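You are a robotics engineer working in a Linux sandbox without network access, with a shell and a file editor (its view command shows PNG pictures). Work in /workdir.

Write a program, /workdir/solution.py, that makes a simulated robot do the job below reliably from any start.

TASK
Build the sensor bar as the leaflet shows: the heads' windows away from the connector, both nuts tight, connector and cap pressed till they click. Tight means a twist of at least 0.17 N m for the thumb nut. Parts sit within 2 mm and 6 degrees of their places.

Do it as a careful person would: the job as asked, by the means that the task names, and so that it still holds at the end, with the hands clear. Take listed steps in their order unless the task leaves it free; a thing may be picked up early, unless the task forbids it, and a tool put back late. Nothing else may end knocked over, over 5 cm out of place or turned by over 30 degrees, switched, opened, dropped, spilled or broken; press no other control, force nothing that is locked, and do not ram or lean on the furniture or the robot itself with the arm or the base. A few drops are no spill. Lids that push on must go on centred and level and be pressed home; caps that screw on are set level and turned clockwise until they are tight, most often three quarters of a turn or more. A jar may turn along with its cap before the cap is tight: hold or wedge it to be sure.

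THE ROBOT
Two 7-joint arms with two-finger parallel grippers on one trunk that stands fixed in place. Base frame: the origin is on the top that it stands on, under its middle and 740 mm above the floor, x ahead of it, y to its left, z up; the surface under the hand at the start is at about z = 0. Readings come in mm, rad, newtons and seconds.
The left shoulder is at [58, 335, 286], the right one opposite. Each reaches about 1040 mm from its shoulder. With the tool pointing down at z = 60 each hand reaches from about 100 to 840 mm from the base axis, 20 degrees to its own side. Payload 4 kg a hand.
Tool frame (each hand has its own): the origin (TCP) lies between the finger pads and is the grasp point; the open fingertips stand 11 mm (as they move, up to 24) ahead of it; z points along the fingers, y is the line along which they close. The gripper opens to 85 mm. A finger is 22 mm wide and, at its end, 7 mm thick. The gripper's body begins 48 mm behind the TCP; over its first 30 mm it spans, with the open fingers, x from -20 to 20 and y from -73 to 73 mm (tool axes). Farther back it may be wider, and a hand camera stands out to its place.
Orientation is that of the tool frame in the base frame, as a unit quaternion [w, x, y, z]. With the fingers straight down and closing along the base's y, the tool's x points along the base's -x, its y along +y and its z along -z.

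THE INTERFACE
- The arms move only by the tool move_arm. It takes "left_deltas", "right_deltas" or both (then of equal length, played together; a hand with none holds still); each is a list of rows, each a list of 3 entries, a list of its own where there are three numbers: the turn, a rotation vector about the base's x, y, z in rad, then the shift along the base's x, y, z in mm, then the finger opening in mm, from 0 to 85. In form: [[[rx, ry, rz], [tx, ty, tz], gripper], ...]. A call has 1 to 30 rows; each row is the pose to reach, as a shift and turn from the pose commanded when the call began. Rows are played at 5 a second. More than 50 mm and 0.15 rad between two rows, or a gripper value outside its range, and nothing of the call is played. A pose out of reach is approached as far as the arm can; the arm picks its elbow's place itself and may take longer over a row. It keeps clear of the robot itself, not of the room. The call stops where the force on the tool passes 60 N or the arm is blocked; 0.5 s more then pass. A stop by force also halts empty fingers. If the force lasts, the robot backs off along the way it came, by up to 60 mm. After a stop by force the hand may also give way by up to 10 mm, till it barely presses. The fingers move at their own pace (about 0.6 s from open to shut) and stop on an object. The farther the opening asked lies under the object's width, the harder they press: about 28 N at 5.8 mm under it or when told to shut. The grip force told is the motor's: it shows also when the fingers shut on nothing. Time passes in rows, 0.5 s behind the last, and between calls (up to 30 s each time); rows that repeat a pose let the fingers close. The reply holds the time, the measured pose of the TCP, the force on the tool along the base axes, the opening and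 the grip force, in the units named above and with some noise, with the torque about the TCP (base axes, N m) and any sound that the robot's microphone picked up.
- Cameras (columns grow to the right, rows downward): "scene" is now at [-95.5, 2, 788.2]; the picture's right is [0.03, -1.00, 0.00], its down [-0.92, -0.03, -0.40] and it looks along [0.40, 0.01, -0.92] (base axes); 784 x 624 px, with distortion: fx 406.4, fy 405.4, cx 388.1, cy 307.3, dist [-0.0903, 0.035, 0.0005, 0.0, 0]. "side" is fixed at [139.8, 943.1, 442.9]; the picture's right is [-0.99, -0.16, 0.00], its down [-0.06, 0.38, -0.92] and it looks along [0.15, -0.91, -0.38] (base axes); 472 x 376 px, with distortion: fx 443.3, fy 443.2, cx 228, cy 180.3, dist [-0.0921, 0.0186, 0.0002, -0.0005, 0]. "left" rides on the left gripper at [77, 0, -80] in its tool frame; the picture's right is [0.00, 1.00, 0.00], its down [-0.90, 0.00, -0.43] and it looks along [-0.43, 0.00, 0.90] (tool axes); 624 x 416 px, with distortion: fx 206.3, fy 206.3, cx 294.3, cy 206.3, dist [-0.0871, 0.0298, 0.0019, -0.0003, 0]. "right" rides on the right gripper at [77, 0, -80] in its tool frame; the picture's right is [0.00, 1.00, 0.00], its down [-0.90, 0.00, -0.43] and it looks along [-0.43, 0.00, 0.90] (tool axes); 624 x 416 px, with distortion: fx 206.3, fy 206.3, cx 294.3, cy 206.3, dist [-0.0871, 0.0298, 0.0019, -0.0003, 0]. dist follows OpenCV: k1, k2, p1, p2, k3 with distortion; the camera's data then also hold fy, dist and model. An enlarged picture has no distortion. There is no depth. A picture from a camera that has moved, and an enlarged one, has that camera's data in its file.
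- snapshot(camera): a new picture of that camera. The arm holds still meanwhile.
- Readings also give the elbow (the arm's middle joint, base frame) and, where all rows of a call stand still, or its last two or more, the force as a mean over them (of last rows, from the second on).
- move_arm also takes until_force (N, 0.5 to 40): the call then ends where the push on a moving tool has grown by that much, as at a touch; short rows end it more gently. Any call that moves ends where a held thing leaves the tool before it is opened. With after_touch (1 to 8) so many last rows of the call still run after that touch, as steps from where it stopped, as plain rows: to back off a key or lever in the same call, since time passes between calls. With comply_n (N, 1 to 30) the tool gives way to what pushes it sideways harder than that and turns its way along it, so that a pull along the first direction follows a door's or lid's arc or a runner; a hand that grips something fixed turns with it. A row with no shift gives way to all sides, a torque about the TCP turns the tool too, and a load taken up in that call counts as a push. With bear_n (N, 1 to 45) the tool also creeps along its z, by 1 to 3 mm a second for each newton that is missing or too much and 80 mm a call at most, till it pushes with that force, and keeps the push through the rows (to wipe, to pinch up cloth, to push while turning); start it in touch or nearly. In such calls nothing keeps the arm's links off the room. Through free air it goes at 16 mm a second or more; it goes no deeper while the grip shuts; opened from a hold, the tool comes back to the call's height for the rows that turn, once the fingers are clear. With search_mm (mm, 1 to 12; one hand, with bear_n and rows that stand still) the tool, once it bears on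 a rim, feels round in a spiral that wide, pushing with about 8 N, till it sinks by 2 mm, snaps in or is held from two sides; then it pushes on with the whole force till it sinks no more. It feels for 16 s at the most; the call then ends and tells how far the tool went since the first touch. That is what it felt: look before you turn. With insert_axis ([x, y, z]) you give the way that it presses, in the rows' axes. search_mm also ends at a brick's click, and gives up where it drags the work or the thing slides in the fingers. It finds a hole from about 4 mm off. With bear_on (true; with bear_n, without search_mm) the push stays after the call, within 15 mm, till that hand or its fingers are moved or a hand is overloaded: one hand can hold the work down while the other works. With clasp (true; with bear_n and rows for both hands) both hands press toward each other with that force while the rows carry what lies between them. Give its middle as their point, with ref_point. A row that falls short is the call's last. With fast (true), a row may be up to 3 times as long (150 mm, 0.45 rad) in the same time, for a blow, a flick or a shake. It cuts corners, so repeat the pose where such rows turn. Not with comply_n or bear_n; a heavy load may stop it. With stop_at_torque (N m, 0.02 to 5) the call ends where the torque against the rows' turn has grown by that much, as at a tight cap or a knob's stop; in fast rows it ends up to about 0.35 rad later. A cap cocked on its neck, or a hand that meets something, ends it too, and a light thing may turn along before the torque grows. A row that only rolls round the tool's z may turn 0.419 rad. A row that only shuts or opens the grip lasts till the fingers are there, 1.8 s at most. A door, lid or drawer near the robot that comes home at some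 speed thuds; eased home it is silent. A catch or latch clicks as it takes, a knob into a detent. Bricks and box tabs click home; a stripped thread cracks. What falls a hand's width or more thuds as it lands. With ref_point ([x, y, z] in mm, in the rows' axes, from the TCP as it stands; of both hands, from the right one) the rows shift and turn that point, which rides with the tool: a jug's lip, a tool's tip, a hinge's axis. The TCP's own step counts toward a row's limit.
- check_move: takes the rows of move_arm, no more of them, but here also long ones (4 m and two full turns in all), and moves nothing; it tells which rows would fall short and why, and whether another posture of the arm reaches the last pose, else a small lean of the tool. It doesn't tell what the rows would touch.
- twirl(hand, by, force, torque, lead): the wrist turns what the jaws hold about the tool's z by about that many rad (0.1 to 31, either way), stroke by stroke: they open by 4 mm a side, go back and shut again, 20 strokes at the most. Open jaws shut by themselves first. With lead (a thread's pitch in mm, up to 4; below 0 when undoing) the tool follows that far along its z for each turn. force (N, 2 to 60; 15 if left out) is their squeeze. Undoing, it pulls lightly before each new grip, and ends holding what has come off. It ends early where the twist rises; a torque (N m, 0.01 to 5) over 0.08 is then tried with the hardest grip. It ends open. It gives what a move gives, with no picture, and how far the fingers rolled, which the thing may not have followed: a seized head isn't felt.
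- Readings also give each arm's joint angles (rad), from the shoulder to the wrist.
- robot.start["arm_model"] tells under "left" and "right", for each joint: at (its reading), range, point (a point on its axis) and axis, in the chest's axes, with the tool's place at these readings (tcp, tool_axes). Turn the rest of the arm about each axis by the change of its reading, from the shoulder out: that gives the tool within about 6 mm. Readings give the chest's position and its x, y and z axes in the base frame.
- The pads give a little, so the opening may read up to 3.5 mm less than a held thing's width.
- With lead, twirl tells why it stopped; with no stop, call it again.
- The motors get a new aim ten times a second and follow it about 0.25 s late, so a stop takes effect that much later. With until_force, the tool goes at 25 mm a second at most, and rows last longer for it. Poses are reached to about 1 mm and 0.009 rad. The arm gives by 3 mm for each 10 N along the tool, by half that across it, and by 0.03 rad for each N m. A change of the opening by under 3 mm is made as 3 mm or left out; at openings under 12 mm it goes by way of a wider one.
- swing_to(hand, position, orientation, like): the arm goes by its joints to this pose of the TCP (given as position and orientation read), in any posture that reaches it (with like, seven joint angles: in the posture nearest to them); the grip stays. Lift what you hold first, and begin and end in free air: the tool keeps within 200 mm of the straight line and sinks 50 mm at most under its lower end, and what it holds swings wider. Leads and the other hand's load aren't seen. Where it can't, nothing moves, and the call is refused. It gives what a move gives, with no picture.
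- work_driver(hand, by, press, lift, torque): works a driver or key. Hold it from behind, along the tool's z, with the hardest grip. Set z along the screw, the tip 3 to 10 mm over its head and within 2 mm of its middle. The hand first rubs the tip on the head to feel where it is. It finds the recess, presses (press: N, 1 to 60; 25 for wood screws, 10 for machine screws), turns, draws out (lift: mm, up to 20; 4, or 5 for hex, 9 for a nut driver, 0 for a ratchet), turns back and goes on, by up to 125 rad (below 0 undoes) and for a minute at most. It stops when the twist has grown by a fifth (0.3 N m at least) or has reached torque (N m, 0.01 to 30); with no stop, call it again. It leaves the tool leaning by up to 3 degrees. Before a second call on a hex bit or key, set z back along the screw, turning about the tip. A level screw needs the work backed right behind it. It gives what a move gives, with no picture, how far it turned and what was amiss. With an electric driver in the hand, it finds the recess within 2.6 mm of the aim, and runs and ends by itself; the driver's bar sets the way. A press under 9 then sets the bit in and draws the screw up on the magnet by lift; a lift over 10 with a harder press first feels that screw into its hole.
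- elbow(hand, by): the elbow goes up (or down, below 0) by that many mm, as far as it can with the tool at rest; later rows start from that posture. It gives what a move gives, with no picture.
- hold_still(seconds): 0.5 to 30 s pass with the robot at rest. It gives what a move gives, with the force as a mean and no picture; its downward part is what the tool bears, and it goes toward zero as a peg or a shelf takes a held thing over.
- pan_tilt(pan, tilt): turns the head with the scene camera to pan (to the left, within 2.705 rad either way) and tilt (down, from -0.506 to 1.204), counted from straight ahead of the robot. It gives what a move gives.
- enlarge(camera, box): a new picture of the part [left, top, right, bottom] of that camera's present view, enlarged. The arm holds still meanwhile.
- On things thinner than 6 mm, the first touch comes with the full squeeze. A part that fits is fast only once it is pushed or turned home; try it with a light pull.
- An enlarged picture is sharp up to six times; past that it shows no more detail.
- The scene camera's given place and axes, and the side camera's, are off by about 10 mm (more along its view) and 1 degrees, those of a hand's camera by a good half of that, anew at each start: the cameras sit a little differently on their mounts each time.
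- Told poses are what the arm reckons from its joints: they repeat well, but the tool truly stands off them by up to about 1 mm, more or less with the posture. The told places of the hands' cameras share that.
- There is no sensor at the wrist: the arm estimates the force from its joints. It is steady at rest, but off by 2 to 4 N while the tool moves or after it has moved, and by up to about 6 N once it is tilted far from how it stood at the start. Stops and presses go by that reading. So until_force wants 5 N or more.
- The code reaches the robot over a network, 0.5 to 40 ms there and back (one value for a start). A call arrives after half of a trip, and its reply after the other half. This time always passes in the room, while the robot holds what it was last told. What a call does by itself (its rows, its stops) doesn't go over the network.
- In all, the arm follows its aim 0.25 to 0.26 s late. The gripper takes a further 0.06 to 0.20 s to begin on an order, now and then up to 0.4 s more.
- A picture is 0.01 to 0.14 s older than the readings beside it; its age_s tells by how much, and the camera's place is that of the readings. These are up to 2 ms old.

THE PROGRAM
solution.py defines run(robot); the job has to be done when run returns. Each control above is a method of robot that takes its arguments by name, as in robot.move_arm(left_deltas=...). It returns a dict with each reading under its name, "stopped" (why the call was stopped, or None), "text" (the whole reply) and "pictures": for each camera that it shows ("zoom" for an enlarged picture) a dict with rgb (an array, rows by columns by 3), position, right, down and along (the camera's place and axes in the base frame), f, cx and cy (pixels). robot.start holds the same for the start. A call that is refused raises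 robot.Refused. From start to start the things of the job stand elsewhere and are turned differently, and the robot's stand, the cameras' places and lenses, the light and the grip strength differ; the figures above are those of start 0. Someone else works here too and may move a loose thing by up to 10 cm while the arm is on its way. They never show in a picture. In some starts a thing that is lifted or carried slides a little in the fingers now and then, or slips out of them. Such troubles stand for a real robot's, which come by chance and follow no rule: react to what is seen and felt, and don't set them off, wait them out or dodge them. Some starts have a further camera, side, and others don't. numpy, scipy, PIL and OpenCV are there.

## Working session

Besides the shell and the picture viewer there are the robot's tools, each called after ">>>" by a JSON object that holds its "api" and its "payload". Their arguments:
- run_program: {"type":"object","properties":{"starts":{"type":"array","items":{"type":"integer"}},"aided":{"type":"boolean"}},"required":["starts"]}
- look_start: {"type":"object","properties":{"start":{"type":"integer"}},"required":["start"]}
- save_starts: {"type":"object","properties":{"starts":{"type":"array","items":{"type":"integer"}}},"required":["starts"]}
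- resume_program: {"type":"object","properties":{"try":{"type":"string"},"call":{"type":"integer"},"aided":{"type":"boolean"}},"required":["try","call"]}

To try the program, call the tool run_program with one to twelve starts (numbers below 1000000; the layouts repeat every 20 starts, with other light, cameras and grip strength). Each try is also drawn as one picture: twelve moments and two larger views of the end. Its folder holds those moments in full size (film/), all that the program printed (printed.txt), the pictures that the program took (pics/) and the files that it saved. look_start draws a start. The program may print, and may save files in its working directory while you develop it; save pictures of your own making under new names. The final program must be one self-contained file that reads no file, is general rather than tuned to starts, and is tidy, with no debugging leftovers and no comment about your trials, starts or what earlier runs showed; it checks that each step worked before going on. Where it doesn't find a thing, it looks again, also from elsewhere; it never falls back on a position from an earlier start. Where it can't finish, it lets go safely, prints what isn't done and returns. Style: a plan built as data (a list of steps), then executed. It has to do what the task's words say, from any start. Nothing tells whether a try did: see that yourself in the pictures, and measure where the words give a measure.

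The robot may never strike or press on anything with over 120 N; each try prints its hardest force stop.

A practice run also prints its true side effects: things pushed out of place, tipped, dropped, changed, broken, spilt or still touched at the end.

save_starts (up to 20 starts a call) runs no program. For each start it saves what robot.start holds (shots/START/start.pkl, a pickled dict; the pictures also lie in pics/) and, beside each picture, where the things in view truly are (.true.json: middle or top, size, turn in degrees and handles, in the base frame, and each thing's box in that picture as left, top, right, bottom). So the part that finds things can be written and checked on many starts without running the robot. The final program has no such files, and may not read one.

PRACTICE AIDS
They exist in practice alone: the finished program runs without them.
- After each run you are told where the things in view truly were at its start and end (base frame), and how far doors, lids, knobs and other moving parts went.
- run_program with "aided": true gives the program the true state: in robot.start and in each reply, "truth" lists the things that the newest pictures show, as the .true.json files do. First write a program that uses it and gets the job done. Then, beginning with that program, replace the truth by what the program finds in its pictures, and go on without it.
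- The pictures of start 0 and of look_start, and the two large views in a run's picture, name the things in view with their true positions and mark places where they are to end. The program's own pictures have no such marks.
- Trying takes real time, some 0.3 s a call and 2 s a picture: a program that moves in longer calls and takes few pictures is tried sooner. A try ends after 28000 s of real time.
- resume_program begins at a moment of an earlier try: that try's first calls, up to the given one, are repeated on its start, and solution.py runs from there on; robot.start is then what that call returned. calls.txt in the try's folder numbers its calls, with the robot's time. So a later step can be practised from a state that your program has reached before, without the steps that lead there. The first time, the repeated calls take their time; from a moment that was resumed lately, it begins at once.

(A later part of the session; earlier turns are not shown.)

```bash
cd /workdir; cat src/a_head.py src/b_shapes.py src/d_kinds.py
```

```text
"""Builds the sensor bar with two arms.

Parts are found by matching their shapes to the pictures, taken with a grasp
that is planned against what stands around, measured in the fingers, and set in
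under force control. Lengths are in mm, angles in rad, poses are 4 x 4 frames.
"""
import collections
import contextlib
import copy
import functools
import itertools
import operator
import re
from dataclasses import dataclass, field, replace

import cv2
import numpy as np
from numpy.linalg import inv, norm
from scipy.ndimage import gaussian_filter1d, maximum_filter
from scipy.optimize import least_squares
from scipy.spatial import ConvexHull
from scipy.spatial.transform import Rotation

DEG = np.pi / 180


class Trouble(Exception):
    """A move or a check has failed; the step may be tried again."""


class NoWay(Trouble):
    """An arm can't get there; it has touched nothing."""


def persist(action, choices):
    """Tries an action with each of these choices till it works."""
    for choice in choices[:-1]:
        with contextlib.suppress(Trouble):
            return action(choice)
    return action(choices[-1])


# ---------------------------------------------------------------- frames

def frame(place=(0, 0, 0), axes=None):
    pose = np.eye(4)
    pose[:3, 3] = place
    if axes is not None:
        pose[:3, :3] = axes
    return pose


def shift(x=0, y=0, z=0):
    return frame((x, y, z))


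def rotation(vector):
    return cv2.Rodrigues(np.array(vector, float))[0]


def rotvec(axes):
    return Rotation.from_matrix(axes[:3, :3]).as_rotvec()


def turn(x=0, y=0, z=0):
    return frame(axes=rotation((x, y, z)))


def carry(pose, points):
    return np.asarray(points, float) @ pose[:3, :3].T + pose[:3, 3]


def nudge(pose, step):
    """The pose shifted by step[:3] and turned about its origin by step[3:]."""
    return frame(pose[:3, 3] + step[:3], rotation(step[3:]) @ pose[:3, :3])


def between(start, end):
    """The step that nudges start into end."""
    return np.r_[end[:3, 3] - start[:3, 3], rotvec(end[:3, :3] @ start[:3, :3].T)]


def apart(one, other):
    return norm(one[:3, 3] - other[:3, 3])


def angle_between(one, other):
    return norm(between(one, other)[3:])


def heading(pose, axis=0):
    return np.arctan2(pose[1, axis], pose[0, axis])


def flattened(pose):
    """The pose with its place and heading, level on the bench."""
    return shift(*pose[:2, 3]) @ turn(z=heading(pose))


def unit(vectors):
    return vectors / (norm(vectors, axis=-1, keepdims=True) + 1e-9)


# ---------------------------------------------------------------- shapes

def tint(red, green, blue):
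    """The way in colour space from grey to this colour; it counts twice as much as light."""
    colour = np.array([red, green, blue], float)
    return 2 * unit(colour - colour.mean())


ANY = np.zeros(3)
LIGHT = unit(np.ones(3))
DARK = -LIGHT
BLUE, GREEN, RED = tint(50, 80, 130), tint(50, 96, 55), tint(126, 50, 50)
YELLOW, PURPLE = tint(144, 128, 55), tint(88, 55, 112)
ORANGE, BRASS = tint(183, 103, 42), tint(137, 107, 41)
STEEL = -2 * BLUE                   # it mirrors the bench, so a faint edge counts more
MAT = np.array([135, 150, 175])     # the bench's colour, by which pictures are balanced


def circle(radius, z, x=0, y=0, corners=32):
    angles = np.arange(corners) * 2 * np.pi / corners
    return np.c_[x + radius * np.cos(angles), y + radius * np.sin(angles), np.full(corners, z)]


def oblong(length, width, z, x=0, y=0, corner=0.01):
    a, b, c = length / 2, width / 2, corner
    half = np.array([[a, c - b], [a, b - c], [a - c, b], [c - a, b]])
    return np.c_[np.r_[half, -half] + (x, y), np.full(8, z)]


class Solid:
    """A convex body. Its outline differs from what lies behind by `shade`."""

    def __init__(self, points, shade=None, planes=None):
        self.points, self.shade, self.planes = np.asarray(points, float), shade, planes
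        if planes is None:
            self.planes = np.unique(ConvexHull(self.points).equations.round(5), axis=0)

    def moved(self, pose):
        return Solid(carry(pose, self.points), self.shade, self.planes @ inv(pose))

    @property
    def broad(self):
        """Whether things may lie on it."""
        return np.ptp(self.points[:, :2], axis=0).max() > 60

    @property
    def top(self):
        return self.points[:, 2].max()

    def hides(self, eye, points, grown):
        """Which of the points lie behind this body, seen from the eye."""
        height = self.planes[:, :3] @ eye + self.planes[:, 3] - grown
        slope = self.planes[:, :3] @ (points - eye).T + 1e-12
        cross = -height[:, None] / slope
        enters = np.where(slope < 0, cross, 0).max(0)
        leaves = np.where(slope > 0, cross, 1).min(0)
        return enters < leaves

    def distance(self, points):
        """How far outside the points are, at least."""
        return (self.planes[:, :3] @ points.T + self.planes[:, 3:]).max(0)


def in_sight(eye, place, solids, margin):
    """Whether the line of sight keeps this far from the solids, but for those that are close by the place."""
    return not any(solid.distance(place[None])[0] > 1.5 * margin and solid.hides(eye, place[None], margin)[0]
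                   for solid in solids)


def slab(length, width, low, high, shade=None, x=0, y=0, corner=0.01):
    return Solid(np.r_[oblong(length, width, low, x, y, corner),
                       oblong(length, width, high, x, y, corner)], shade)


def lathed(rings, shade=None, x=0, y=0):
    return Solid(np.concatenate([circle(radius, z, x, y) for z, radius in rings]), shade)


def round_creases(*rings):
    return [(circle(radius, z), np.zeros((0, 3))) for z, radius in rings]


def box_creases(length, width, low, high):
    corners = np.array(list(itertools.product((-1, 1), repeat=3)))
    half, middle = np.array([length, width, high - low]) / 2, (0, 0, (low + high) / 2)
    return [(np.array([a, b]) * half + middle, np.diag(a)[a == b])
            for a, b in itertools.combinations(corners, 2) if (a == b).sum() == 2]


@dataclass
class Shape:
    """Convex bodies with the lines that show on them."""
    solids: list
    marks: list = field(default_factory=list)       # closed lines, with their inside's shade
    creases: list = field(default_factory=list)     # fine lines, with the normals of their faces

    def moved(self, pose):
        return Shape([solid.moved(pose) for solid in self.solids],
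                     [(carry(pose, line), shade) for line, shade in self.marks],
                     [(carry(pose, line), normals @ pose[:3, :3].T) for line, normals in self.creases])

    def __add__(self, other):
        return Shape(self.solids + other.solids, self.marks + other.marks, self.creases + other.creases)

    def points(self):
        return np.concatenate([solid.points for solid in self.solids])

    def girth(self):
        """About the length of its outline."""
        return 3 * np.ptp(self.points, axis=0).max()


# The bar's frame: x along it toward the connector, from midway between the studs.
STUDS, SEATS, POCKETS, SOCKET = (-82, 82), (-54, -18, 18, 54), (-50, -14, 22, 58), 110
BASE_TOP, STUD_TOP, PITCH = 19, 60, 1

JIG = Shape(
    [slab(280, 80, 0, 15, x=15, corner=3),
     Solid(np.r_[oblong(224.6, 46.4, 15, 15), oblong(222, 44, BASE_TOP, 15, corner=3)], unit(BLUE / 2 + DARK))]
    + [lathed([(BASE_TOP, 3), (STUD_TOP - 2, 3), (STUD_TOP, 2)], x=x) for x in STUDS],
    [(circle(1.95, 18, 15 + x, y), DARK) for x in (-128, 128) for y in (-28, 28)]
    + [(circle(6.3, BASE_TOP, SOCKET), DARK), (oblong(280, 80, 15, 15, corner=3), ANY)])
TRAY = Shape([slab(220, 170, 0, 12.4, -BLUE, corner=6), slab(190, 8, 12.4, 19, y=-58)],
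             [(circle(6.5, 12.4, 30, 58), DARK)])
RACK = Shape([slab(12, 140, 0, 12, DARK, x) for x in (-60, 60)] + [slab(120, 12, 0, 3.5, DARK)])
LEAFLET = Shape([slab(420, 297, -2, 0, LIGHT, y=148.5).moved(shift(z=6) @ turn(x=60 * DEG)),
                 Solid([(x, y, z) for x in (-209, 209) for y, z in ((3, 0), (150, 258), (193, 0))])])
BOARD = Shape(
    [slab(214, 40, 0, 2, GREEN, x=15, corner=3), slab(143.6, 26, 2, 10.3, -GREEN, corner=1)],
    [(circle(3.3, 2, x), -GREEN) for x in STUDS] + [(circle(6.25, 2, SOCKET), -GREEN)]
    + [(oblong(23.4, 15.4, 10.3, x), DARK) for x in POCKETS])
BAFFLE = Shape(
    [slab(184, 40, 0, 24, DARK, corner=3)],
    [(circle(3.5, 24, x), 2 * DARK) for x in STUDS] + [(circle(8.6, 24, x), 2 * DARK) for x in SEATS])
COVER = Shape(
    [slab(184, 40, 0, 8, ANY, corner=3)],
    [(circle(3.5, 8, x), DARK) for x in STUDS] + [(circle(7.25, 8, x), ANY) for x in SEATS])
HEAD = Shape(
    [Solid(np.concatenate([oblong(19.9, 11.9, z) for z in (0, 10)]
                          + [oblong(21, 13, z, corner=0.55) for z in (0.55, 9.45)]), ANY)],
    [(oblong(8.85, 8.25, 10.1, -4), DARK), (oblong(6.25, 5.8, 10.1, -4), unit(BLUE / 2 + LIGHT)),
     (oblong(7.5, 6.3, 10.1, 5.55, -2.45), ANY)],
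    box_creases(20.5, 12.5, 0.25, 9.8))
CONNECTOR = Shape(
    [lathed([(0, 5), (1, 6), (8.5, 6)], STEEL), lathed([(8.5, 9.5), (13.6, 9.5)], STEEL),
     lathed([(13.6, 5.8), (27, 5.8), (28, 5)], STEEL)],
    [(circle(4.5, 28), DARK)],
    round_creases((0, 5), (8.5, 9.5), (13.6, 9.5)))
NUT = Shape(
    [lathed([(3, 11.6), (14, 11.6)], BRASS), lathed([(0, 7), (3, 7)], BRASS)],
    [(circle(3.55, 14), DARK), (circle(3.55, 0)[::-1], DARK)],
    round_creases((0, 7), (3, 11.6), (14, 11.6)))
CAP = Shape(
    [lathed([(0, 8.5), (13, 8.5), (14, 7.6)], ORANGE)],
    [(circle(6.3, 0)[::-1], DARK)],
    round_creases((0, 8.5), (14, 7.6)))


def lens_shape(shade):
    return Shape([lathed([(0, 8.1), (8.5, 8.1)], shade), lathed([(8.5, 6.6), (15.1, 6.6), (16, 5.7)], shade)],
                 [(circle(4.7, 16), 2 * DARK)])



# ---------------------------------------------------------------- kinds of things

UPRIGHT, UPSIDE_DOWN = np.eye(4), turn(x=np.pi)
ON_SIDE, ON_END = turn(x=np.pi / 2), turn(y=np.pi / 2)
ROUND = [(UPRIGHT, 0), (ON_SIDE, 180), (inv(ON_SIDE), 180), (UPSIDE_DOWN, 0)]
BOXY = [(rest, 360) for rest in (UPRIGHT, UPSIDE_DOWN, ON_SIDE, inv(ON_SIDE), ON_END, inv(ON_END))]
# Ways to lean on something, for long, round and boxy things.
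LEANING = [(turn(x=roll * DEG) @ turn(y=pitch * DEG), 360) for roll, pitch in
           ((0, 5), (0, -5), (0, 11), (0, -11), (0, 18), (0, -18), (22, 0), (-22, 0))]
ROUND_LEANING = [(turn(x=tilt * DEG), 360) for tilt in (22, 45, 68, 112, 135, 158)]
BOXY_LEANING = [(turn(x=30 * DEG) @ turn(z=yaw * DEG) @ rest, 360)
                for rest, _ in BOXY for yaw in (0, 90, 180, 270)]
OFFSETS = (0, 4, -4, 7, -7)                 # how far off a thing's middle the fingers may sit
LYING = (3, 3, 0.25, 0.003, 0.003, 0.1)     # how unsure the pose of a thing on a level is


@dataclass
class Kind:
    """What a thing looks like, how it may lie, and how it is taken."""
    shape: Shape
    rests: list             # ways to lie, each with the turn in degrees that repeats it
    level: float = 0        # the height that it is laid out at
    hold: tuple = None      # the fingertips' height on it, and its width there
    tipping: float = 0.6    # the fingertips' height on it when it has been stood up
    offsets: tuple = OFFSETS
    sure: float = 0.72      # the support, from close by, that leaves no doubt of it
    hue: float = None

    def __post_init__(self):
        self.size = np.ptp(self.shape.points, axis=0).max()
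        self.middle = (self.shape.points.min(0) + self.shape.points.max(0)) / 2
        self.repeat = self.rests[0][1]
        self.long = bool(self.size > 100)
        self.all_rests = self.rests + ([] if self.long else BOXY_LEANING if self.repeat else ROUND_LEANING)

    def lying(self, rest):
        """A resting pose with the middle over the origin and the lowest point on it."""
        x, y, _ = carry(rest, self.middle)
        return shift(-x, -y, -carry(rest, self.shape.points)[:, 2].min()) @ rest

    def poses(self, rest, grain):
        step = min(15, 4 * grain / self.size / DEG)
        return [turn(z=yaw * DEG) @ self.lying(rest[0]) for yaw in np.arange(0, max(rest[1], 1), step)]


def lens_kind(shade, hue):
    return Kind(lens_shape(shade), ROUND, hold=(9.1, 13), tipping=-3.3, sure=0.8, hue=hue)


KINDS = {
    "baffle": Kind(BAFFLE, [(UPRIGHT, 180)] + LEANING[::2], hold=(4, 40),
                   offsets=(0, 12, -12, 24, -24), sure=0.62),
    "board": Kind(BOARD, [(UPRIGHT, 360)] + LEANING, 12, hold=(2.6, 26), offsets=(0, 12, -12)),
    "cover": Kind(COVER, [(UPRIGHT, 180)] + LEANING[::2], 12, hold=(1, 40), offsets=(0, 12, -12), sure=0.62),
    "tray": Kind(TRAY, [(UPRIGHT, 360)]),
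    "head": Kind(HEAD, BOXY, 19, hold=(4.5, 13), tipping=-1, sure=1.15),
    "red lens": lens_kind(RED, 0),
    "green lens": lens_kind(GREEN, 143),
    "yellow lens": lens_kind(YELLOW, 53),
    "purple lens": lens_kind(PURPLE, 261),
    "nut": Kind(NUT, ROUND, hold=(6, 24), offsets=(0,), sure=1.2, hue=39),
    "cap": Kind(CAP, ROUND, hold=(2, 17), sure=1, hue=25),
    "connector": Kind(CONNECTOR, ROUND + [(turn(x=105.4 * DEG), 360)], hold=(14.2, 12), sure=0.68),
}


@dataclass(eq=False)
class Thing:
    """A loose thing, and where it was last seen."""
    name: str
    pose: np.ndarray

    @property
    def kind(self):
        return KINDS[self.name]

    @property
    def shape(self):
        return self.kind.shape.moved(self.pose)

    @property
    def middle(self):
        return carry(self.pose, self.kind.middle)

    @property
    def level(self):
        return self.shape.points[:, 2].min()

    @property
    def upright(self):
        return self.pose[2, 2] > 0.7


def has_hue(colours, hue):
    hsv = cv2.cvtColor(colours / 255, cv2.COLOR_RGB2HSV)
    return (hsv[..., 1] > 0.3) & (abs((hsv[..., 0] - hue + 180) % 360 - 180) < 8)


def coloured(kind, pose, view):
    """Whether the picture has the thing's own colour inside its outline."""
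    points = edges(kind.shape, pose, view.pose[:3, 3], 2)[0]
    points = 0.7 * points + 0.3 * carry(pose, kind.middle)
    points = points[view.shows(points)]
    columns, rows = np.round(view.project(points)).astype(int).T
    return len(points) > 0 and has_hue(view.plain[None, rows, columns], kind.hue).mean() > 0.5


def spot(kind, view, place, half, level, rests, keep):
    """Rough poses of a kind of thing at this level, within `half` of a place, with scores."""
    if kind.hue is not None and has_hue(view.plain[::2, ::2], kind.hue).sum() < 10:
        return []
    grain = 3.0 if kind.long else 1.5 if max(half) > 20 else 0.7
    floor = shift(place[0], place[1], level)
    plane = floor @ shift(z=kind.middle[2])
    found = []
    for rest in rests:
        poses = [floor @ pose for pose in kind.poses(rest, grain)]
        found += match(kind.shape, poses, view, plane, half, grain, keep)
    return [(score, pose) for score, pose in found
            if score > 0.3 and view.shows(carry(pose, [kind.middle]))[0]
            and (kind.hue is None or coloured(kind, pose, view))]


def refine(thing, views, reach=4):
    """The fit of a thing as it is thought to lie or, if that is clearly better, tilted or raised."""
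    plain = fit(thing.kind.shape, thing.pose, views, LYING, reach)
    free = fit(thing.kind.shape, plain.pose, views, (4, 4, 4, 0.12, 0.12, 0.1), reach + 2 * thing.kind.long)
    lifted = np.array([replace(thing, pose=found.pose).shape.points[:, 2] for found in (plain, free)])
    lifted = lifted[1] - lifted[0]
    possible = -1.5 < replace(thing, pose=free.pose).level - thing.level < 5 and 2 < abs(lifted).max() < 15
    return free if possible and free.score > 0.45 and free.support > 1.15 * plain.support else plain


def confirm(kind, rough, views, count=1):
    """The best few fits among rough poses, each for a thing of its own."""
    fits = []
    for score, pose in sorted(rough, key=lambda item: -item[0])[:40]:
        seeing = [view for view in views if view.shows(carry(pose, kind.shape.points)).mean() > 0.3]
        if seeing:
            tilt = 0.12 * (abs(pose[2, :3]).max() < 0.95)      # only a thing that leans may lean more or less
            found = fit(kind.shape, pose, seeing, (3, 3, 0.5, tilt, tilt, 0.1), 5 if kind.long else 2.5)
            was, now = (carry(one, kind.shape.points)[:, 2].min() for one in (pose, found.pose))
            found.pose[2, 3] += was - now
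            detail = max(1, seeing[0].scale(pose[:3, 3]))
            found.support = (score + detail * found.support) / (1 + detail) + 0.03 * (pose[2, 2] > 0.7)
            fits.append(found)
    best = []
    for found in sorted(fits, key=SUPPORT, reverse=True):
        middle = carry(found.pose, kind.middle)
        if found.support > 0.42 and all(norm(middle - carry(other.pose, kind.middle)) > 12 for other in best):
            best.append(found)
    return best[:count]
```

```bash
cd /workdir; cat src/c_vision.py src/f_room.py
```

```text
# ---------------------------------------------------------------- vision

class View:
    """An undistorted picture with its camera's pose, and bodies that block the sight."""

    def __init__(self, picture, mount_error, gains=1):
        axes = np.stack([picture[name] for name in ("right", "down", "along")], 1)
        self.told = frame(picture["position"], Rotation.from_matrix(axes).as_matrix())
        self.pose = self.told @ mount_error
        self.f, self.middle = picture["f"], np.array([picture["cx"], picture["cy"]])
        self.plain = np.float32(picture["rgb"] * gains)
        grey = self.plain.mean(2, keepdims=True)
        self.rgb = grey + (self.plain - grey) * 170 / (grey + 20)       # as colourful in shadow as in light
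        self.blinds = []

    def behind(self, solids):
        """This view with more bodies in the way."""
        view = copy.copy(self)
        view.blinds = self.blinds + list(solids)
        return view

    def project(self, points):
        local = (points - self.pose[:3, 3]) @ self.pose[:3, :3]
        return self.middle + self.f * local[..., :2] / np.maximum(local[..., 2:], 1)

    def shows(self, points, border=3):
        pixels = self.project(points)
        size = np.array(self.rgb.shape[1::-1])
        seen = ((pixels > border) & (pixels < size - 1 - border)).all(-1)
        for solid in self.blinds:
            if seen.any() and self.overlaps(solid, pixels[seen]):
                seen[seen] = ~solid.hides(self.pose[:3, 3], points[seen], 1.0)
        return seen

    def overlaps(self, solid, pixels):
        outline = self.project(solid.points)
        return ((outline.min(0) < pixels.max(0) + 10) & (outline.max(0) > pixels.min(0) - 10)).all()

    def scale(self, points):
        """Pixels per mm at these points."""
        return self.f / np.maximum((points - self.pose[:3, 3]) @ self.pose[:3, 2], 1)

    def sample(self, pixels, blur=0):
        image = cv2.GaussianBlur(self.rgb, (0, 0), blur) if blur > 0.4 else self.rgb
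        return cv2.remap(image, pixels.astype(np.float32), None, cv2.INTER_LINEAR,
                         borderMode=cv2.BORDER_REPLICATE)

    def flat(self, plane, half, grain):
        """The picture laid on a plane: its colours, and where they are valid."""
        a, b = np.meshgrid(*(np.arange(-int(h / grain), int(h / grain) + 1) * grain for h in half))
        points = carry(plane, np.stack([a, b, 0 * a], -1))
        coarse = points[1::3, 1::3]
        valid = np.uint8(self.shows(coarse.reshape(-1, 3), 5)).reshape(coarse.shape[:2])
        valid = cv2.resize(valid, a.shape[::-1], interpolation=cv2.INTER_NEAREST)
        return self.sample(self.project(points), 0.4 * grain * self.scale(plane[:3, 3])), valid


def edges(shape, pose, eye, spacing, fine=False):
    """Points on the lines that an eye sees of a shape, their tangents and shades.

    Seen from the eye, a line has its inside to the left of its tangent.
    """
    eye = carry(inv(pose), eye)
    lines = [(line, shade) for line, shade in shape.marks if abs(unit(eye - line[0])[2]) > 0.35]
    lines += [(line, ANY) for line, normals in shape.creases
              if fine and (normals @ unit(eye - line[0]) > 0.1).all()]
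    for solid in shape.solids:
        if solid.shade is not None:
            rays = solid.points - eye
            back = -unit(rays.mean(0))
            across = unit(np.cross(back, np.eye(3)[np.argmin(abs(back))]))
            flat = rays @ np.c_[across, np.cross(back, across)] / -(rays @ back)[:, None]
            lines.append((solid.points[ConvexHull(flat).vertices], solid.shade))
    found = []
    for line, shade in lines:
        sides = np.diff(line if len(line) == 2 else np.r_[line, line[:1]], axis=0)
        ends = np.cumsum(norm(sides, axis=1))
        count = max(2 * min(len(sides), 4), int(ends[-1] / spacing))
        along = (np.arange(count) + 0.5) * ends[-1] / count
        side = np.searchsorted(ends, along)
        tangents = unit(sides[side])
        points = line[side] + sides[side] - tangents * (ends[side] - along)[:, None]
        found.append(np.c_[points, tangents, np.tile(shade, (count, 1))])
    found = np.concatenate(found)
    for solid in shape.solids:
        alike = solid.shade is not None and solid.shade.any() and (found[:, 6:] == solid.shade).all(1)
        ends = found[:, :3] + (found[:, :3] - eye) * np.reshape(alike, (-1, 1))
        found = found[~solid.hides(eye, ends, -0.15)]
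    return carry(pose, found[:, :3]), found[:, 3:6] @ pose[:3, :3].T, found[:, 6:]


def support(agreement, length, shape):
    """What edges of this length say for a shape: like their agreement, but more edges say more."""
    return 0.3 + (agreement - 0.3) * length / shape.girth


def measure(shape, pose, view, reach):
    """Looks for a shape's edges within `reach` of where the pose puts them.

    Gives the edge points, how a shift of each moves its edge, the edges' offsets
    (mm), how clear they are (0 to 1), and the length of edge that each stands for.
    """
    spacing = np.clip(8 / view.scale(pose[:3, 3]), shape.girth / 700, shape.girth / 220)
    points, tangents, shades = edges(shape, pose, view.pose[:3, 3], spacing, view.scale(pose[:3, 3]) > 1.7)
    seen = view.shows(points)
    points, tangents, shades = points[seen], tangents[seen], shades[seen]
    if len(points) == 0:
        return points, points, *np.zeros((3, 0))
    pixels, scale = view.project(points), view.scale(points)
    strokes = (view.project(points + 0.1 * tangents) - pixels) / 0.1
    along, length = unit(strokes), spacing * norm(strokes, axis=1) / scale
    outward = np.c_[-along[:, 1], along[:, 0]]
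    pitch = np.maximum(reach * scale, 3) / 12
    steps = np.arange(-16, 17)
    comb = pixels[:, None] + outward[:, None] * (pitch[:, None] * steps)[..., None]
    profile = np.mean([view.sample(comb + along[:, None] * side) for side in (-1.5, 0, 1.5)], 0)
    width = max(1.0, 0.9 / np.median(pitch))
    fall = -2.5 * width * gaussian_filter1d(profile, width, axis=1, order=1, mode="nearest")
    contrast = np.where(shades.any(1)[:, None], (fall * shades[:, None]).sum(2), norm(fall, axis=2))
    left, mid, right = contrast[:, :-2], contrast[:, 1:-1], contrast[:, 2:]
    merit = np.where((mid >= left) & (mid > right), mid, 0) * np.exp(-(steps[1:-1] / 11) ** 2)
    best = np.arange(len(points)), merit.argmax(1)
    left, mid, right = left[best], mid[best], right[best]
    place = steps[1:-1][best[1]] + 0.5 * (right - left) / np.maximum(2 * mid - left - right, 1e-6)
    clear = np.where(merit[best] > 0, mid ** 2 / (mid ** 2 + 12 ** 2), 0)
    slant = ((pixels - view.middle) * outward).sum(1) / view.f
    pull = np.c_[outward, -slant] @ view.pose[:3, :3].T
    return points, pull, np.where(clear > 0, place * pitch / scale, 0), clear, length


@dataclass
class Fit:
    pose: np.ndarray
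    score: float            # the share of the visible edges that the pictures bear out
    support: float          # the measure for comparing poses


SCORE, SUPPORT = operator.attrgetter("score"), operator.attrgetter("support")


def fit(shape, guess, views, slack, reach=3.0, axes=np.eye(3)):
    """The pose near `guess` that lays a shape's edges on those in the pictures.

    slack: how unsure the guess is, in three shifts and three turns about `axes`.
    """
    basis = np.kron(np.eye(2), axes) * np.asarray(slack, float)
    state = np.zeros(6)
    grain = min(1 / view.scale(guess[:3, 3]) for view in views)
    least = max(0.4, 2 * grain)
    for span in np.geomspace(max(reach, least), least, 6):
        pose = nudge(guess, basis @ state)
        points, pull, offset, clear, length = map(np.concatenate, zip(
            *(measure(shape, pose, view, span) for view in views)))
        if len(points) < 12:
            return Fit(guess, 0.0, 0.0)
        slope = np.c_[pull, np.cross(points - pose[:3, 3], pull)] @ basis
        trust = 30 * len(views) / max(len(points), 100) / max(0.06, 0.3 * grain) ** 2
        step = np.zeros(6)
        for _ in range(5):
            miss = offset - slope @ step
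            weight = trust * clear / (1 + (miss / (0.35 * span)) ** 2) ** 2
            step = np.linalg.solve(slope.T * weight @ slope + np.eye(6),
                                   slope.T * weight @ offset - state)
        state += step
    score = np.average(clear * (abs(offset - slope @ step) < max(0.35, grain)), weights=length)
    return Fit(nudge(guess, basis @ state), score, support(score, length.sum() / len(views) ** 0.5, shape))


def match(shape, poses, view, plane, half, grain, keep=1):
    """Slides a shape, in each of these poses, over a plane by up to `half` either way.

    Gives the best places as (support, pose).
    """
    eye = carry(inv(plane), view.pose[:3, 3])
    spacing = max(shape.girth / 60, grain)

    def cast(points):
        rays = carry(inv(plane), points) - eye
        return (eye - rays * eye[2] / rays[:, 2:])[:, :2] / grain

    stencils = []
    for pose in poses:
        points, tangents, shades = edges(shape, pose, view.pose[:3, 3], spacing, grain < 1)
        along = (cast(points + 0.1 * tangents) - cast(points)) @ (1, 1j)
        inward = np.round(np.angle(along * 1j) / (15 * DEG)).astype(int) % 24
        stencils.append((np.round(cast(points)).astype(int), inward, shades))
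    rim = max(abs(places).max() for places, _, _ in stencils) + 1
    steps = (np.array(half) / grain).astype(int)
    image, valid = view.flat(plane, (steps + rim + 0.5) * grain, grain)
    image = cv2.GaussianBlur(image, (0, 0), 0.8)
    rise = (cv2.Sobel(image, -1, 1, 0) + 1j * cv2.Sobel(image, -1, 0, 1)) * valid[..., None] / 3

    @functools.cache
    def slopes(shade):
        if any(shade):
            slope = rise @ np.float32(shade)
            return slope / np.sqrt(abs(slope) ** 2 + 10 ** 2)
        return (rise ** 2).sum(2) / ((abs(rise) ** 2).sum(2) + 10 ** 2)

    @functools.cache
    def response(shade, inward):
        angle = inward * 15 * DEG * (1 if any(shade) else 2)
        return np.float32((slopes(shade) * np.exp(-1j * angle)).real)

    wide, high = 2 * steps + 1
    scores = np.zeros((len(poses), high, wide), np.float32)
    for score, (places, inward, shades) in zip(scores, stencils):
        for (a, b), way, shade in zip((places + rim).tolist(), inward.tolist(), shades.tolist()):
            score += response(tuple(shade), way)[b:b + high, a:a + wide]
        score[:] = support(score / len(places), len(places) * spacing, shape)
    best = scores.max(0)
    rows, columns = np.nonzero(best == maximum_filter(best, size=int(10 / grain) | 1))
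    found = []
    for index in np.argsort(-best[rows, columns])[:keep]:
        b, a = rows[index], columns[index]
        slide = plane[:3, :2] @ ((a, b) - steps) * grain
        found.append((float(best[b, a]), frame(slide) @ poses[scores[:, b, a].argmax()]))
    return found


# ---------------------------------------------------------------- room to move

def balls(start, end, radius):
    count = int(norm(np.subtract(end, start)) / 30) + 2
    return np.c_[np.linspace(start, end, count), np.full(count, radius)]


MAST = np.r_[balls((0, 0, 0), (0, 0, 140), 46), balls((10, 0, 130), (50, 0, 130), 32),
             balls((0, 0, 150), (-200, 0, 760), 40), balls((-110, 0, 810), (-110, 0, 830), 110)]
PARTITION = 740         # nothing of the robot goes farther ahead than this
LOOSE = 34              # no loose thing reaches this high, wherever it is put

# Ways to bow a path: not at all, outward, inward, and round the arm's foot either way.
BOWS = np.array([(0, 0, 0, 0, 0, 0, 0), (0, 0.2, 0, -0.45, 0, 0.25, 0), (0, -0.2, 0, 0.4, 0, -0.2, 0),
                 (0.25, 0, 0, 0, 0, 0, 0), (-0.25, 0, 0, 0, 0, 0, 0)])


class Room:
    """What one arm has to keep clear of: the bench, things on it, and the robot."""

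    def __init__(self, arm, other, others_joints, solids):
        self.arm, self.solids = arm, solids
        self.bounds = np.array([[s.points.min(0), s.points.max(0)] for s in solids]).reshape(-1, 2, 3)
        links, tool = other.links(others_joints)
        hand = balls(tool[:3, 3], carry(tool, (0, 0, -200)), 95)
        self.others = np.r_[MAST, balls(other.foot, other.foot + (0, 0, 240), 50), links, hand]
        self.column = balls(arm.foot, arm.foot + (0, 0, 240), 50)

    def gap(self, points, room):
        """How much the tightest of these points has to spare."""
        spare = np.minimum(points[:, 2], PARTITION - points[:, 0])
        near = ((self.bounds[:, 0] < points.max(0) + 15) & (self.bounds[:, 1] > points.min(0) - 15))
        for index in np.nonzero(near.all(1))[0]:
            spare = np.minimum(spare, self.solids[index].distance(points))
        return (spare - room).min()

    def spare(self, joints, hand, air=0):
        """The room to spare in a posture; `air` is kept on top between hand and things."""
        links, tool = self.arm.links(joints)
        points = carry(tool, hand[0])
        dots = np.c_[points[::2], np.zeros(len(points[::2]))]

        def apart_from(mine, theirs):
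            return (norm(mine[:, None, :3] - theirs[:, :3], axis=2) - mine[:, 3:] - theirs[:, 3]).min()

        robot = min(apart_from(np.r_[links[2:], dots], self.others),
                    apart_from(np.r_[links[13:], dots], np.r_[self.column, links[:4]]))
        return min(robot - 8, self.gap(points, hand[1] + air), self.gap(links[:, :3], links[:, 3] + 15))

    def route(self, start, goal, hand):
        """Postures that lead from start to goal with room to spare all the way; or None."""
        floor = min(0, self.spare(start, hand, 12) - 1, self.spare(goal, hand, 12) - 1)
        detours = sorted(itertools.product((0, -0.15, -0.3, -0.5, -0.8), (0, -0.25, 0.25, -0.5, 0.5, -0.9)),
                         key=norm)
        for lean, bend in detours:
            aside = np.array([0, lean, 0, bend, 0, -lean - bend, 0])
            stops = [start + (goal - start) * share + aside for share in (0.15, 0.85)]
            stops = [np.clip(stop, *self.arm.limits.T) for stop in stops] if aside.any() else []
            stops = [start] + stops + [goal]
            if all(self.spare(joints, hand, 12) > floor for a, b in zip(stops, stops[1:])
                   for joints in np.linspace(a, b, int(norm(b - a) / 0.07) + 2)[1:]):
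                return [hop for a, b in zip(stops, stops[1:]) for hop in self.hops(a, b)]
        return None

    def lowest(self, pose, hand, air):
        """The pose at the least height at which the hand has this much air all round."""
        pose = shift(z=max(air + 3, LOOSE) - carry(pose, hand[0])[:, 2].min()) @ pose
        while pose[2, 3] < 300 and self.gap(carry(pose, hand[0]), hand[1] + air) < 0:
            pose = shift(z=5) @ pose
        return pose

    def skim(self, start, goal, bow, hand, air):
        """Postures from over start to over goal that keep the hand low over the bench; or None.

        bow: what is added to the joint angles halfway.
        """
        def way(count):
            return np.linspace(start, goal, count) + np.outer(np.sin(np.linspace(0, np.pi, count)), bow)

        track = [carry(self.arm.chain(joints)[2], hand[0]) for joints in way(7)]
        line = way(4 * int(norm(np.diff(track, axis=0), axis=2).max(1).sum() / 130) + 5)
        poses = [self.lowest(self.arm.chain(joints)[2], hand, air) for joints in line]
        heights = maximum_filter([pose[2, 3] for pose in poses], 7, mode="nearest")
        stops = [self.arm.solve(shift(z=height - pose[2, 3]) @ pose, joints)
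                 for joints, pose, height in list(zip(line, poses, heights))[::4]]
        if any(stop is None for stop in stops):
            return None
        floor = min(0, self.spare(stops[0], hand, air / 2) - 1)
        clear = all(self.spare(joints, hand, air / 2) > floor
                    for a, b in zip(stops, stops[1:]) for joints in np.linspace(a, b, 5))
        return stops if clear else None

    def hops(self, start, goal):
        """Splits a way in joint space into hops that each run nearly straight."""
        middle = (start + goal) / 2
        a, m, b = (self.arm.chain(joints)[2][:3, 3] for joints in (start, middle, goal))
        if norm(m - (a + b) / 2) < 90 and m[2] > min(a[2], b[2]) - 25:
            return [goal]
        return self.hops(start, middle) + self.hops(middle, goal)


def rest_posture(arm):
    """Folded out to its own side, where it hides nothing and is in no one's way."""
    return np.array([-1.95, 0.3, 0, 1.75, 0, np.pi - 2.05, 0.4 * arm.outward])
```

```bash
cd /workdir; cat src/g_bench.py
```

```text
# ---------------------------------------------------------------- the bench and what is on it

def hand_eye(views, sightings, guess):
    """A camera's mount error, the pose of the jig that it saw, and how well they agree (mm).

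    sightings: for each view, the jig's pose as it was seen there.
    """
    marks = oblong(256, 56, 17, 15)[::2]

    def unpack(state):
        return nudge(np.eye(4), state[:6]), nudge(guess, np.r_[state[6:8], 0, 0, 0, state[8]])

    def misses(state):
        mount, pose = unpack(state)
        found = []
        for view, seen in zip(views, sightings):
            a, b = (carry(inv(camera) @ thing, marks) for camera, thing in
                    ((view.told @ mount, pose), (view.pose, seen)))
            found.append(a[:, :2] - b[:, :2] * a[:, 2:] / b[:, 2:])
        return np.r_[np.ravel(found), state[:6] * (0.02, 0.02, 0.02, 10, 10, 10)]

    best = least_squares(misses, np.zeros(9), loss="soft_l1", f_scale=0.4)
    return *unpack(best.x), np.sqrt(np.mean(best.fun[:-6] ** 2))


def jig_turned(jig, yaw, z=0):
    return jig @ shift(15, 0, z) @ turn(z=yaw * DEG) @ shift(-15)


def solve_mount(views, jig):
    """A camera's mount error and the jig's pose, from several views of the jig."""
    poses = [jig_turned(jig, yaw, z) for yaw in (-3, -1.5, 0, 1.5, 3) for z in range(-30, 31, 5)]
    rough = [match(JIG, poses, view, jig @ shift(15, 0, 15), (44, 44), 2)[0][1] for view in views]
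    for reach in (5, 2):
        fits = [fit(JIG, pose, [view], (5, 5, 5, 0.03, 0.03, 0.03), reach) for pose, view in zip(rough, views)]
        good = [(view, found.pose) for view, found in zip(views, fits) if found.score > 0.55]
        if len(good) < 4:
            raise Trouble("the jig isn't seen well enough")
        mount, jig, miss = hand_eye(*zip(*good), jig)
        for view in views:
            view.pose = view.told @ mount
        jig = max((jig, jig_turned(jig, 180)), key=lambda pose: fit(JIG, pose, views, LYING, 1).score)
        rough = [jig] * len(views)
    if miss > 1:
        raise Trouble("the views of the jig disagree")
    return mount, jig


def area(place, half, low=0, high=1):
    return slab(2 * half[0], 2 * half[1], low, high, x=place[0], y=place[1]).points


def around(shape, margin):
    """The corners of a box with this margin around a shape."""
    low, high = shape.points.min(0), shape.points.max(0)
    return area((low + high) / 2, (high - low) / 2 + margin, low[2], high[2] + margin / 2)


# Views of the jig for a hand's camera: the place along the bar, height, yaw and lean.
CALIBRATION = [(15, 150, 0, 0), (-25, 170, 90, 0), (95, 130, 0, 0), (15, 170, 0, 25),
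               (-65, 130, 0, 0), (55, 170, -90, 0)]
# How far from upright a camera looks at a thing, with the tool's lean: the best first.
FACING = [[(30, 0)], [(30, -20), (25, 20)], [(40, -35), (12, 35)], [(50, -45), (-25, 55)]]
# Places to look down on an arm's half of the bench from: ahead, and outward from the bar.
SWEEP = [(200, 150), (460, 150), (460, 450), (200, 450)]
BY_THE_MAST = [(30, 220)]
BENCH = 650                     # how far the bench reaches to either side of the bar
LIKELY = 0.45                   # how much support it takes to believe in a thing


class Bench:
    """The robot at its bench, with what it knows of the things there."""

    def __init__(self, robot):
        self.robot = robot
        self.arms = [Arm(robot, "left"), Arm(robot, "right")]
        self.parked = set()
        self.leaflet = [slab(300, 2000, 0, 270, x=720)]     # anywhere at the back, till it is seen
        self.rack = []
        self.bar = None             # the bar's pose
        self.done = []              # the steps whose parts are in place
        self.things = []            # all that is loose, the last handled first
        self.failures = []          # the tool's poses at which nothing was got hold of
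        self.lost = {}              # where a thing that has gone was last known to be

    def to_do(self):
        return [step for step in PLAN if step not in self.done]

    def built(self, but=None):
        """The jig with all that is in place, in the bar's frame."""
        return sum((step.shape for step in self.done if step is not but), JIG)

    def solids(self, but=None):
        built = [] if self.bar is None else self.built().moved(self.bar).solids
        return self.leaflet + self.rack + built + [
            solid for thing in self.things if thing is not but for solid in thing.shape.solids]

    # getting about

    def other(self, arm):
        return self.arms[1 - self.arms.index(arm)]

    def room(self, arm, but=None):
        """The room that an arm has while the other one is parked."""
        other = self.other(arm)
        return Room(arm, other, rest_posture(other), self.solids(but))

    def follow(self, arm, goals):
        """Takes the arm to the first of these postures that it has a free way to."""
        other, hand = self.other(arm), arm.outline()
        room = Room(arm, other, other.joints, self.solids())
        for index, goal in enumerate(goals):
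            route = goal is not None and room.spare(goal, hand) > 0 and room.route(arm.joints, goal, hand)
            if route and arm.swings(route):
                return index
        raise NoWay(f"the {arm.side} arm finds no free way")

    def park(self, arm):
        if arm not in self.parked:
            self.follow(arm, [rest_posture(arm)])
            self.parked.add(arm)

    def enter(self, arm, goals):
        """Parks the other arm, then goes to one of these postures; tells to which."""
        if goals:
            self.park(self.other(arm))
            self.parked.discard(arm)
        return self.follow(arm, goals)

    def travel(self, arm, poses):
        """Takes the tool to whichever of these poses is the easiest to reach."""
        goals = [joints for pose in poses for joints in itertools.islice(arm.postures(pose), 2)]
        self.enter(arm, sorted(goals, key=arm.effort))

    def convey(self, arm, goals):
        """Carries the load low over the bench to over one of these postures; tells to which."""
        arm.go(shift(z=15) @ arm.aim, 8)
        room, hand, air = self.room(arm), arm.outline(), 12 + 0.05 * arm.load.kind.size
        ways = []
        for bow, (index, goal) in itertools.product(BOWS, enumerate(goals)):
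            stops = room.skim(arm.joints, goal, bow, hand, air)
            if stops:
                heights = [arm.chain(joints)[2][2, 3] for joints in stops]
                ways.append((max(heights) + 5 * len(stops), heights[0], stops[1:], index))
                if max(heights) < 125:
                    break
        if ways:
            _, height, stops, index = min(ways, key=operator.itemgetter(0))
            arm.go(shift(z=height - arm.pose[2, 3]) @ arm.aim, 15)
            if arm.swings(stops):
                return index
        arm.go(room.lowest(arm.aim, hand, 50), 15)
        return self.follow(arm, [arm.solve(room.lowest(arm.chain(goal)[2], hand, 50), goal) for goal in goals])

    def nearest_arms(self, place):
        return sorted(self.arms, key=lambda arm: abs(norm(place[:2] - arm.foot[:2]) - 400)
                      + 80 * (arm in self.parked))

    def face(self, place, distance, side=0, steeper=0):
        """Brings a hand's camera to look at a place aslant, from a side where nothing hides it."""
        solids = self.solids()
        while any(solid.distance(place[None])[0] < 0 for solid in solids):
            place = place + (0, 0, 5)
        for angles, arm in itertools.product(FACING, self.nearest_arms(place)):
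            poses = []
            for yaw, (slant, lean) in itertools.product(np.arange(0, 360, 45) + 20 * side, angles):
                eye = place + carry(turn(z=yaw * DEG) @ turn(y=(steeper - slant) * DEG), (0, 0, distance))
                if in_sight(eye, place, solids, 8):
                    poses.append(above(eye, yaw * DEG, lean * DEG) @ frame(-CAMERA[:3, 3]))
            with contextlib.suppress(NoWay):
                self.travel(arm, poses)
                return arm
        raise NoWay("no camera gets there")

    # the first look round

    def find_jig(self):
        """Finds the jig and the leaflet, roughly, with the head's camera."""
        for arm in self.arms:
            self.park(arm)
        for pan in (0, 0.3, -0.3, 0.6, -0.6):
            self.robot.pan_tilt(pan=pan, tilt=1.16)
            lens = self.robot.snapshot(camera="scene")["pictures"]["scene"]
            box = box_around(lens, View(lens, np.eye(4)).told, area((425, 425 * pan), (275, 550), 0, 270))
            view = View(self.robot.enlarge(camera="scene", box=box)["pictures"]["zoom"], np.eye(4))
            poses = [jig_turned(shift(315), yaw) for yaw in range(-180, 180, 5)]
            jig = max((fit(JIG, pose, [view], (9, 9, 9, 0.02, 0.02, 0.05), 8) for _, pose in
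                       match(JIG, poses, view, shift(330, 0, 15), (200, 550), 4, keep=3)), key=SCORE)
            leaflet = max((fit(LEAFLET, shift(x, jig.pose[1, 3] + y) @ turn(z=-90 * DEG), [view],
                               (60, 60, 5, 0.01, 0.01, 0.2), 60)
                           for x in (470, 540) for y in range(-300, 301, 50)), key=SCORE)
            if jig.score > 0.6 and leaflet.score > 0.55:
                self.bar, self.sheet = flattened(jig.pose), flattened(leaflet.pose)
                self.leaflet = LEAFLET.moved(shift(-10) @ self.sheet).solids
                return
        raise Trouble("the jig and the leaflet aren't found")

    def calibrate(self, arm, rise):
        """Measures how a hand's camera sits, and its colour cast, on the jig."""
        views, arm.gains, arm.mount_error = [], 1, np.eye(4)
        for along, height, yaw, lean in CALIBRATION:
            with contextlib.suppress(NoWay):
                self.travel(arm, [above(carry(self.bar, (along, 0, height + rise)),
                                        heading(self.bar) + (yaw + 90) * DEG, lean * DEG)])
                views.append(arm.look(carry(self.bar, area((15, 0), (165, 65), 0, 20))))
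        arm.mount_error, arm.bar = solve_mount(views, self.bar)
        self.bar = arm.bar
        arm.gains = MAT / np.median([np.median(view.plain.reshape(-1, 3), 0) for view in views], 0)

    def sweep(self, arm, places, aside):
        """Views from above of this arm's half of the bench, each with the place it looks at."""
        views = []
        for x, y in places:
            place = np.array([x + aside, self.bar[1, 3] + (y + aside) * arm.outward])
            with contextlib.suppress(NoWay):
                self.travel(arm, [above((*place, 350), (yaw + aside) * DEG) for yaw in (0, 180)])
                views.append((arm.look(area(place, (170, 200))), place))
        return views

    def survey(self, aside):
        """Finds the jig, gets to know the hands' cameras, and finds all that is laid out."""
        self.find_jig()
        views = []
        for arm in self.arms:
            persist(functools.partial(self.calibrate, arm), (0, 25, 50))
            views += self.sweep(arm, SWEEP, aside)
        found = fit(LEAFLET, self.sheet, [view for view, _ in views], (20, 20, 1, 0.005, 0.005, 0.1), 40)
        if found.score > 0.6:
            self.leaflet = LEAFLET.moved(found.pose).solids
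        for name, kind in KINDS.items():
            count = max(1, sum(step.name == name for step in PLAN))
            rests = kind.rests[:1] if kind.repeat else kind.rests
            self.things += self.search(name, views, (190, 280), [kind.level], rests, count)
        self.find_rack([view.behind(self.solids()) for view, _ in views])

    def find_rack(self, views):
        """Finds the rack under the long parts that lie on it."""
        guesses = [shift(*thing.middle[:2]) @ turn(z=heading(thing.pose)) @ shift(y=side * 40)
                   for thing in self.things if thing.kind.long and thing.kind.level for side in (-1, 1)]
        fits = [fit(RACK, guess, views, (9, 9, 0, 0, 0, 0.03), 12) for guess in guesses]
        self.rack = RACK.moved(max(fits, key=SUPPORT).pose).solids if fits else []

    # keeping track

    def could_lie(self, thing, solids):
        """Whether a thing is in a seat of its own, or else lies on something and within nothing."""
        if any(apart(self.bar @ step.seat, thing.pose) < 8 for step in self.to_do() if step.name == thing.name):
            return True
        middle, level = thing.middle[None], thing.level
        under = (skin(thing.shape) if thing.kind.long else middle) * (1, 1, 0) + (0, 0, level)
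        borne = level < 1 or any(solid.broad and abs(solid.top - level) < 1.6 and solid.distance(under).min() < 3
                                 for solid in solids)
        return borne and all(solid.distance(middle)[0] > 3 for solid in solids)

    def search(self, name, views, half, levels, rests, count=1, but=None):
        """The likeliest things of a kind in these pictures, of those that aren't known yet."""
        kind, solids = KINDS[name], self.solids(but)
        views = [(view.behind(solids), place) for view, place in views]
        rough = [(score, pose) for (view, place), level in itertools.product(views, levels)
                 for score, pose in spot(kind, view, place, half, level, rests, count + 2)
                 if abs(pose[1, 3] - self.bar[1, 3]) < BENCH
                 and (len(levels) == 1 or self.could_lie(Thing(name, pose), solids))]
        return [Thing(name, found.pose) for found in confirm(kind, rough, [view for view, _ in views], count)]

    def levels_near(self, name, place, half, but=None):
        """The heights that a thing may have come to lie at, near a place."""
        levels = {0} | {step.seat[2, 3] for step in self.to_do()
                        if step.name == name and apart(self.bar @ step.seat, frame(place)) < half + 50}
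        levels |= {round(solid.top) for solid in self.solids(but)
                   if solid.broad and solid.distance(np.array([[*place[:2], solid.top]]))[0] < half}
        return [level for level in sorted(levels) if level < 60 and level - 1 not in levels]

    def evidence(self, thing, pose, view):
        found = fit(thing.kind.shape, pose, [view.behind(self.solids(thing))], LYING, 4)
        return found.support if found.score > 0.35 else 0

    def update(self, thing, view, anew=False):
        """Finds a thing in a view, where it was or nearby; gives the support that it has there."""
        kind, place, best = thing.kind, thing.middle, self.evidence(thing, thing.pose, view)

        def look(half, rests, need):
            levels = self.levels_near(thing.name, place, half + kind.size / 2, thing)
            for found in self.search(thing.name, [(view, place)], (half, half), levels, rests, but=thing):
                evidence = self.evidence(thing, found.pose, view)
                if evidence > need:
                    thing.pose = found.pose
                    return evidence
            return best

        if anew or best < LIKELY:
            flat = kind.long and thing.pose[2, 2] > np.cos(3 * DEG)
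            best = look(9, kind.rests[:1] if flat else kind.rests, max(best - 0.1, LIKELY))
        if best < LIKELY:
            best = look(130, kind.rests, max(best + 0.2, LIKELY))
        place, solids = thing.middle, self.solids(thing)
        may_lean = not kind.long and any(solid.distance(place[None])[0] < kind.size for solid in solids)
        if anew and may_lean and refine(thing, [view.behind(solids)]).score < 0.7:
            best = look(16, kind.all_rests, max(1.1 * best, LIKELY))
        return best

    def examine(self, thing, side):
        """Looks at a thing and its neighbours; gives the support that it has from close by."""
        try:
            arm = self.face(thing.middle, 280 if thing.kind.long else 210, side)
        except NoWay:
            return 0
        wide = arm.look(around(thing.shape, 130))
        for other in sorted(self.things, key=lambda other: -other.kind.size):
            points = other.shape.points
            near = min(solid.distance(points).min() for solid in thing.shape.solids) < 110
            if other is not thing and near and wide.behind(self.solids(other)).shows(points).mean() > 0.4:
                self.update(other, wide)
        self.update(thing, wide)
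        close = arm.look(around(thing.shape, 14))
        evidence = self.update(thing, close, anew=True)
        found = refine(thing, [close.behind(self.solids(thing))])
        differs = angle_between(found.pose, thing.pose) > 2 * DEG or apart(found.pose, thing.pose) > 2
        if evidence > LIKELY and differs:
            thing.pose = found.pose
        return evidence

    def seek(self, name, side):
        """What might be a thing that has gone: first round its last place, then all over the bench."""
        kind, place = KINDS[name], self.lost.get(name)
        if place is not None:
            with contextlib.suppress(NoWay):
                view = self.face(place * (1, 1, 0), 300, side, 20).look(area(place, (170, 170)))
                levels = self.levels_near(name, place, 170)
                yield from self.search(name, [(view, place)], (170, 170), levels, kind.rests, 2)
        views = [view for arm in self.arms for view in self.sweep(arm, SWEEP + BY_THE_MAST, 30 * side)]
        for levels in {0, kind.level}, self.levels_near(name, self.bar[:3, 3], 1000):
            yield from self.search(name, views, (190, 280), levels, kind.rests, 3)

    def failures_at(self, thing):
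        return [tool for tool in self.failures
                if norm(tool[:2, 3] - thing.middle[:2]) < 15 + thing.kind.size / 4]

    def candidates(self, name):
        """What to examine for a thing of this kind, and from which side: first where it is known to be."""
        known = [thing for thing in self.things if thing.name == name]
        if len(known) >= sum(step.name == name for step in self.to_do()):
            self.things.remove(known[0])
            self.lost[name] = known[0].middle
            yield from ((replace(known[0]), side) for side in (0, 1))
        yield from ((thing, side) for side in (0, 1) for thing in self.seek(name, side))

    def locate(self, name):
        """The likeliest thing of this kind, seen from close by."""
        known, found = [thing.middle for thing in self.things if thing.name == name], []
        for thing, side in self.candidates(name):
            self.things.insert(0, thing)
            try:
                evidence = self.examine(thing, side + len(self.failures))
            finally:
                self.things.remove(thing)
            failures = len(self.failures_at(thing))
            expected = not failures and any(norm(thing.middle - place) < 12 for place in known)
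            credit = evidence / thing.kind.sure + 0.4 * expected - 0.15 * failures
            if evidence > LIKELY:
                found.append((credit, thing))
                if credit > 1:
                    break
        if not found:
            raise Trouble(f"no {name} is found")
        self.things.insert(0, max(found, key=operator.itemgetter(0))[1])
        return self.things[0]
```

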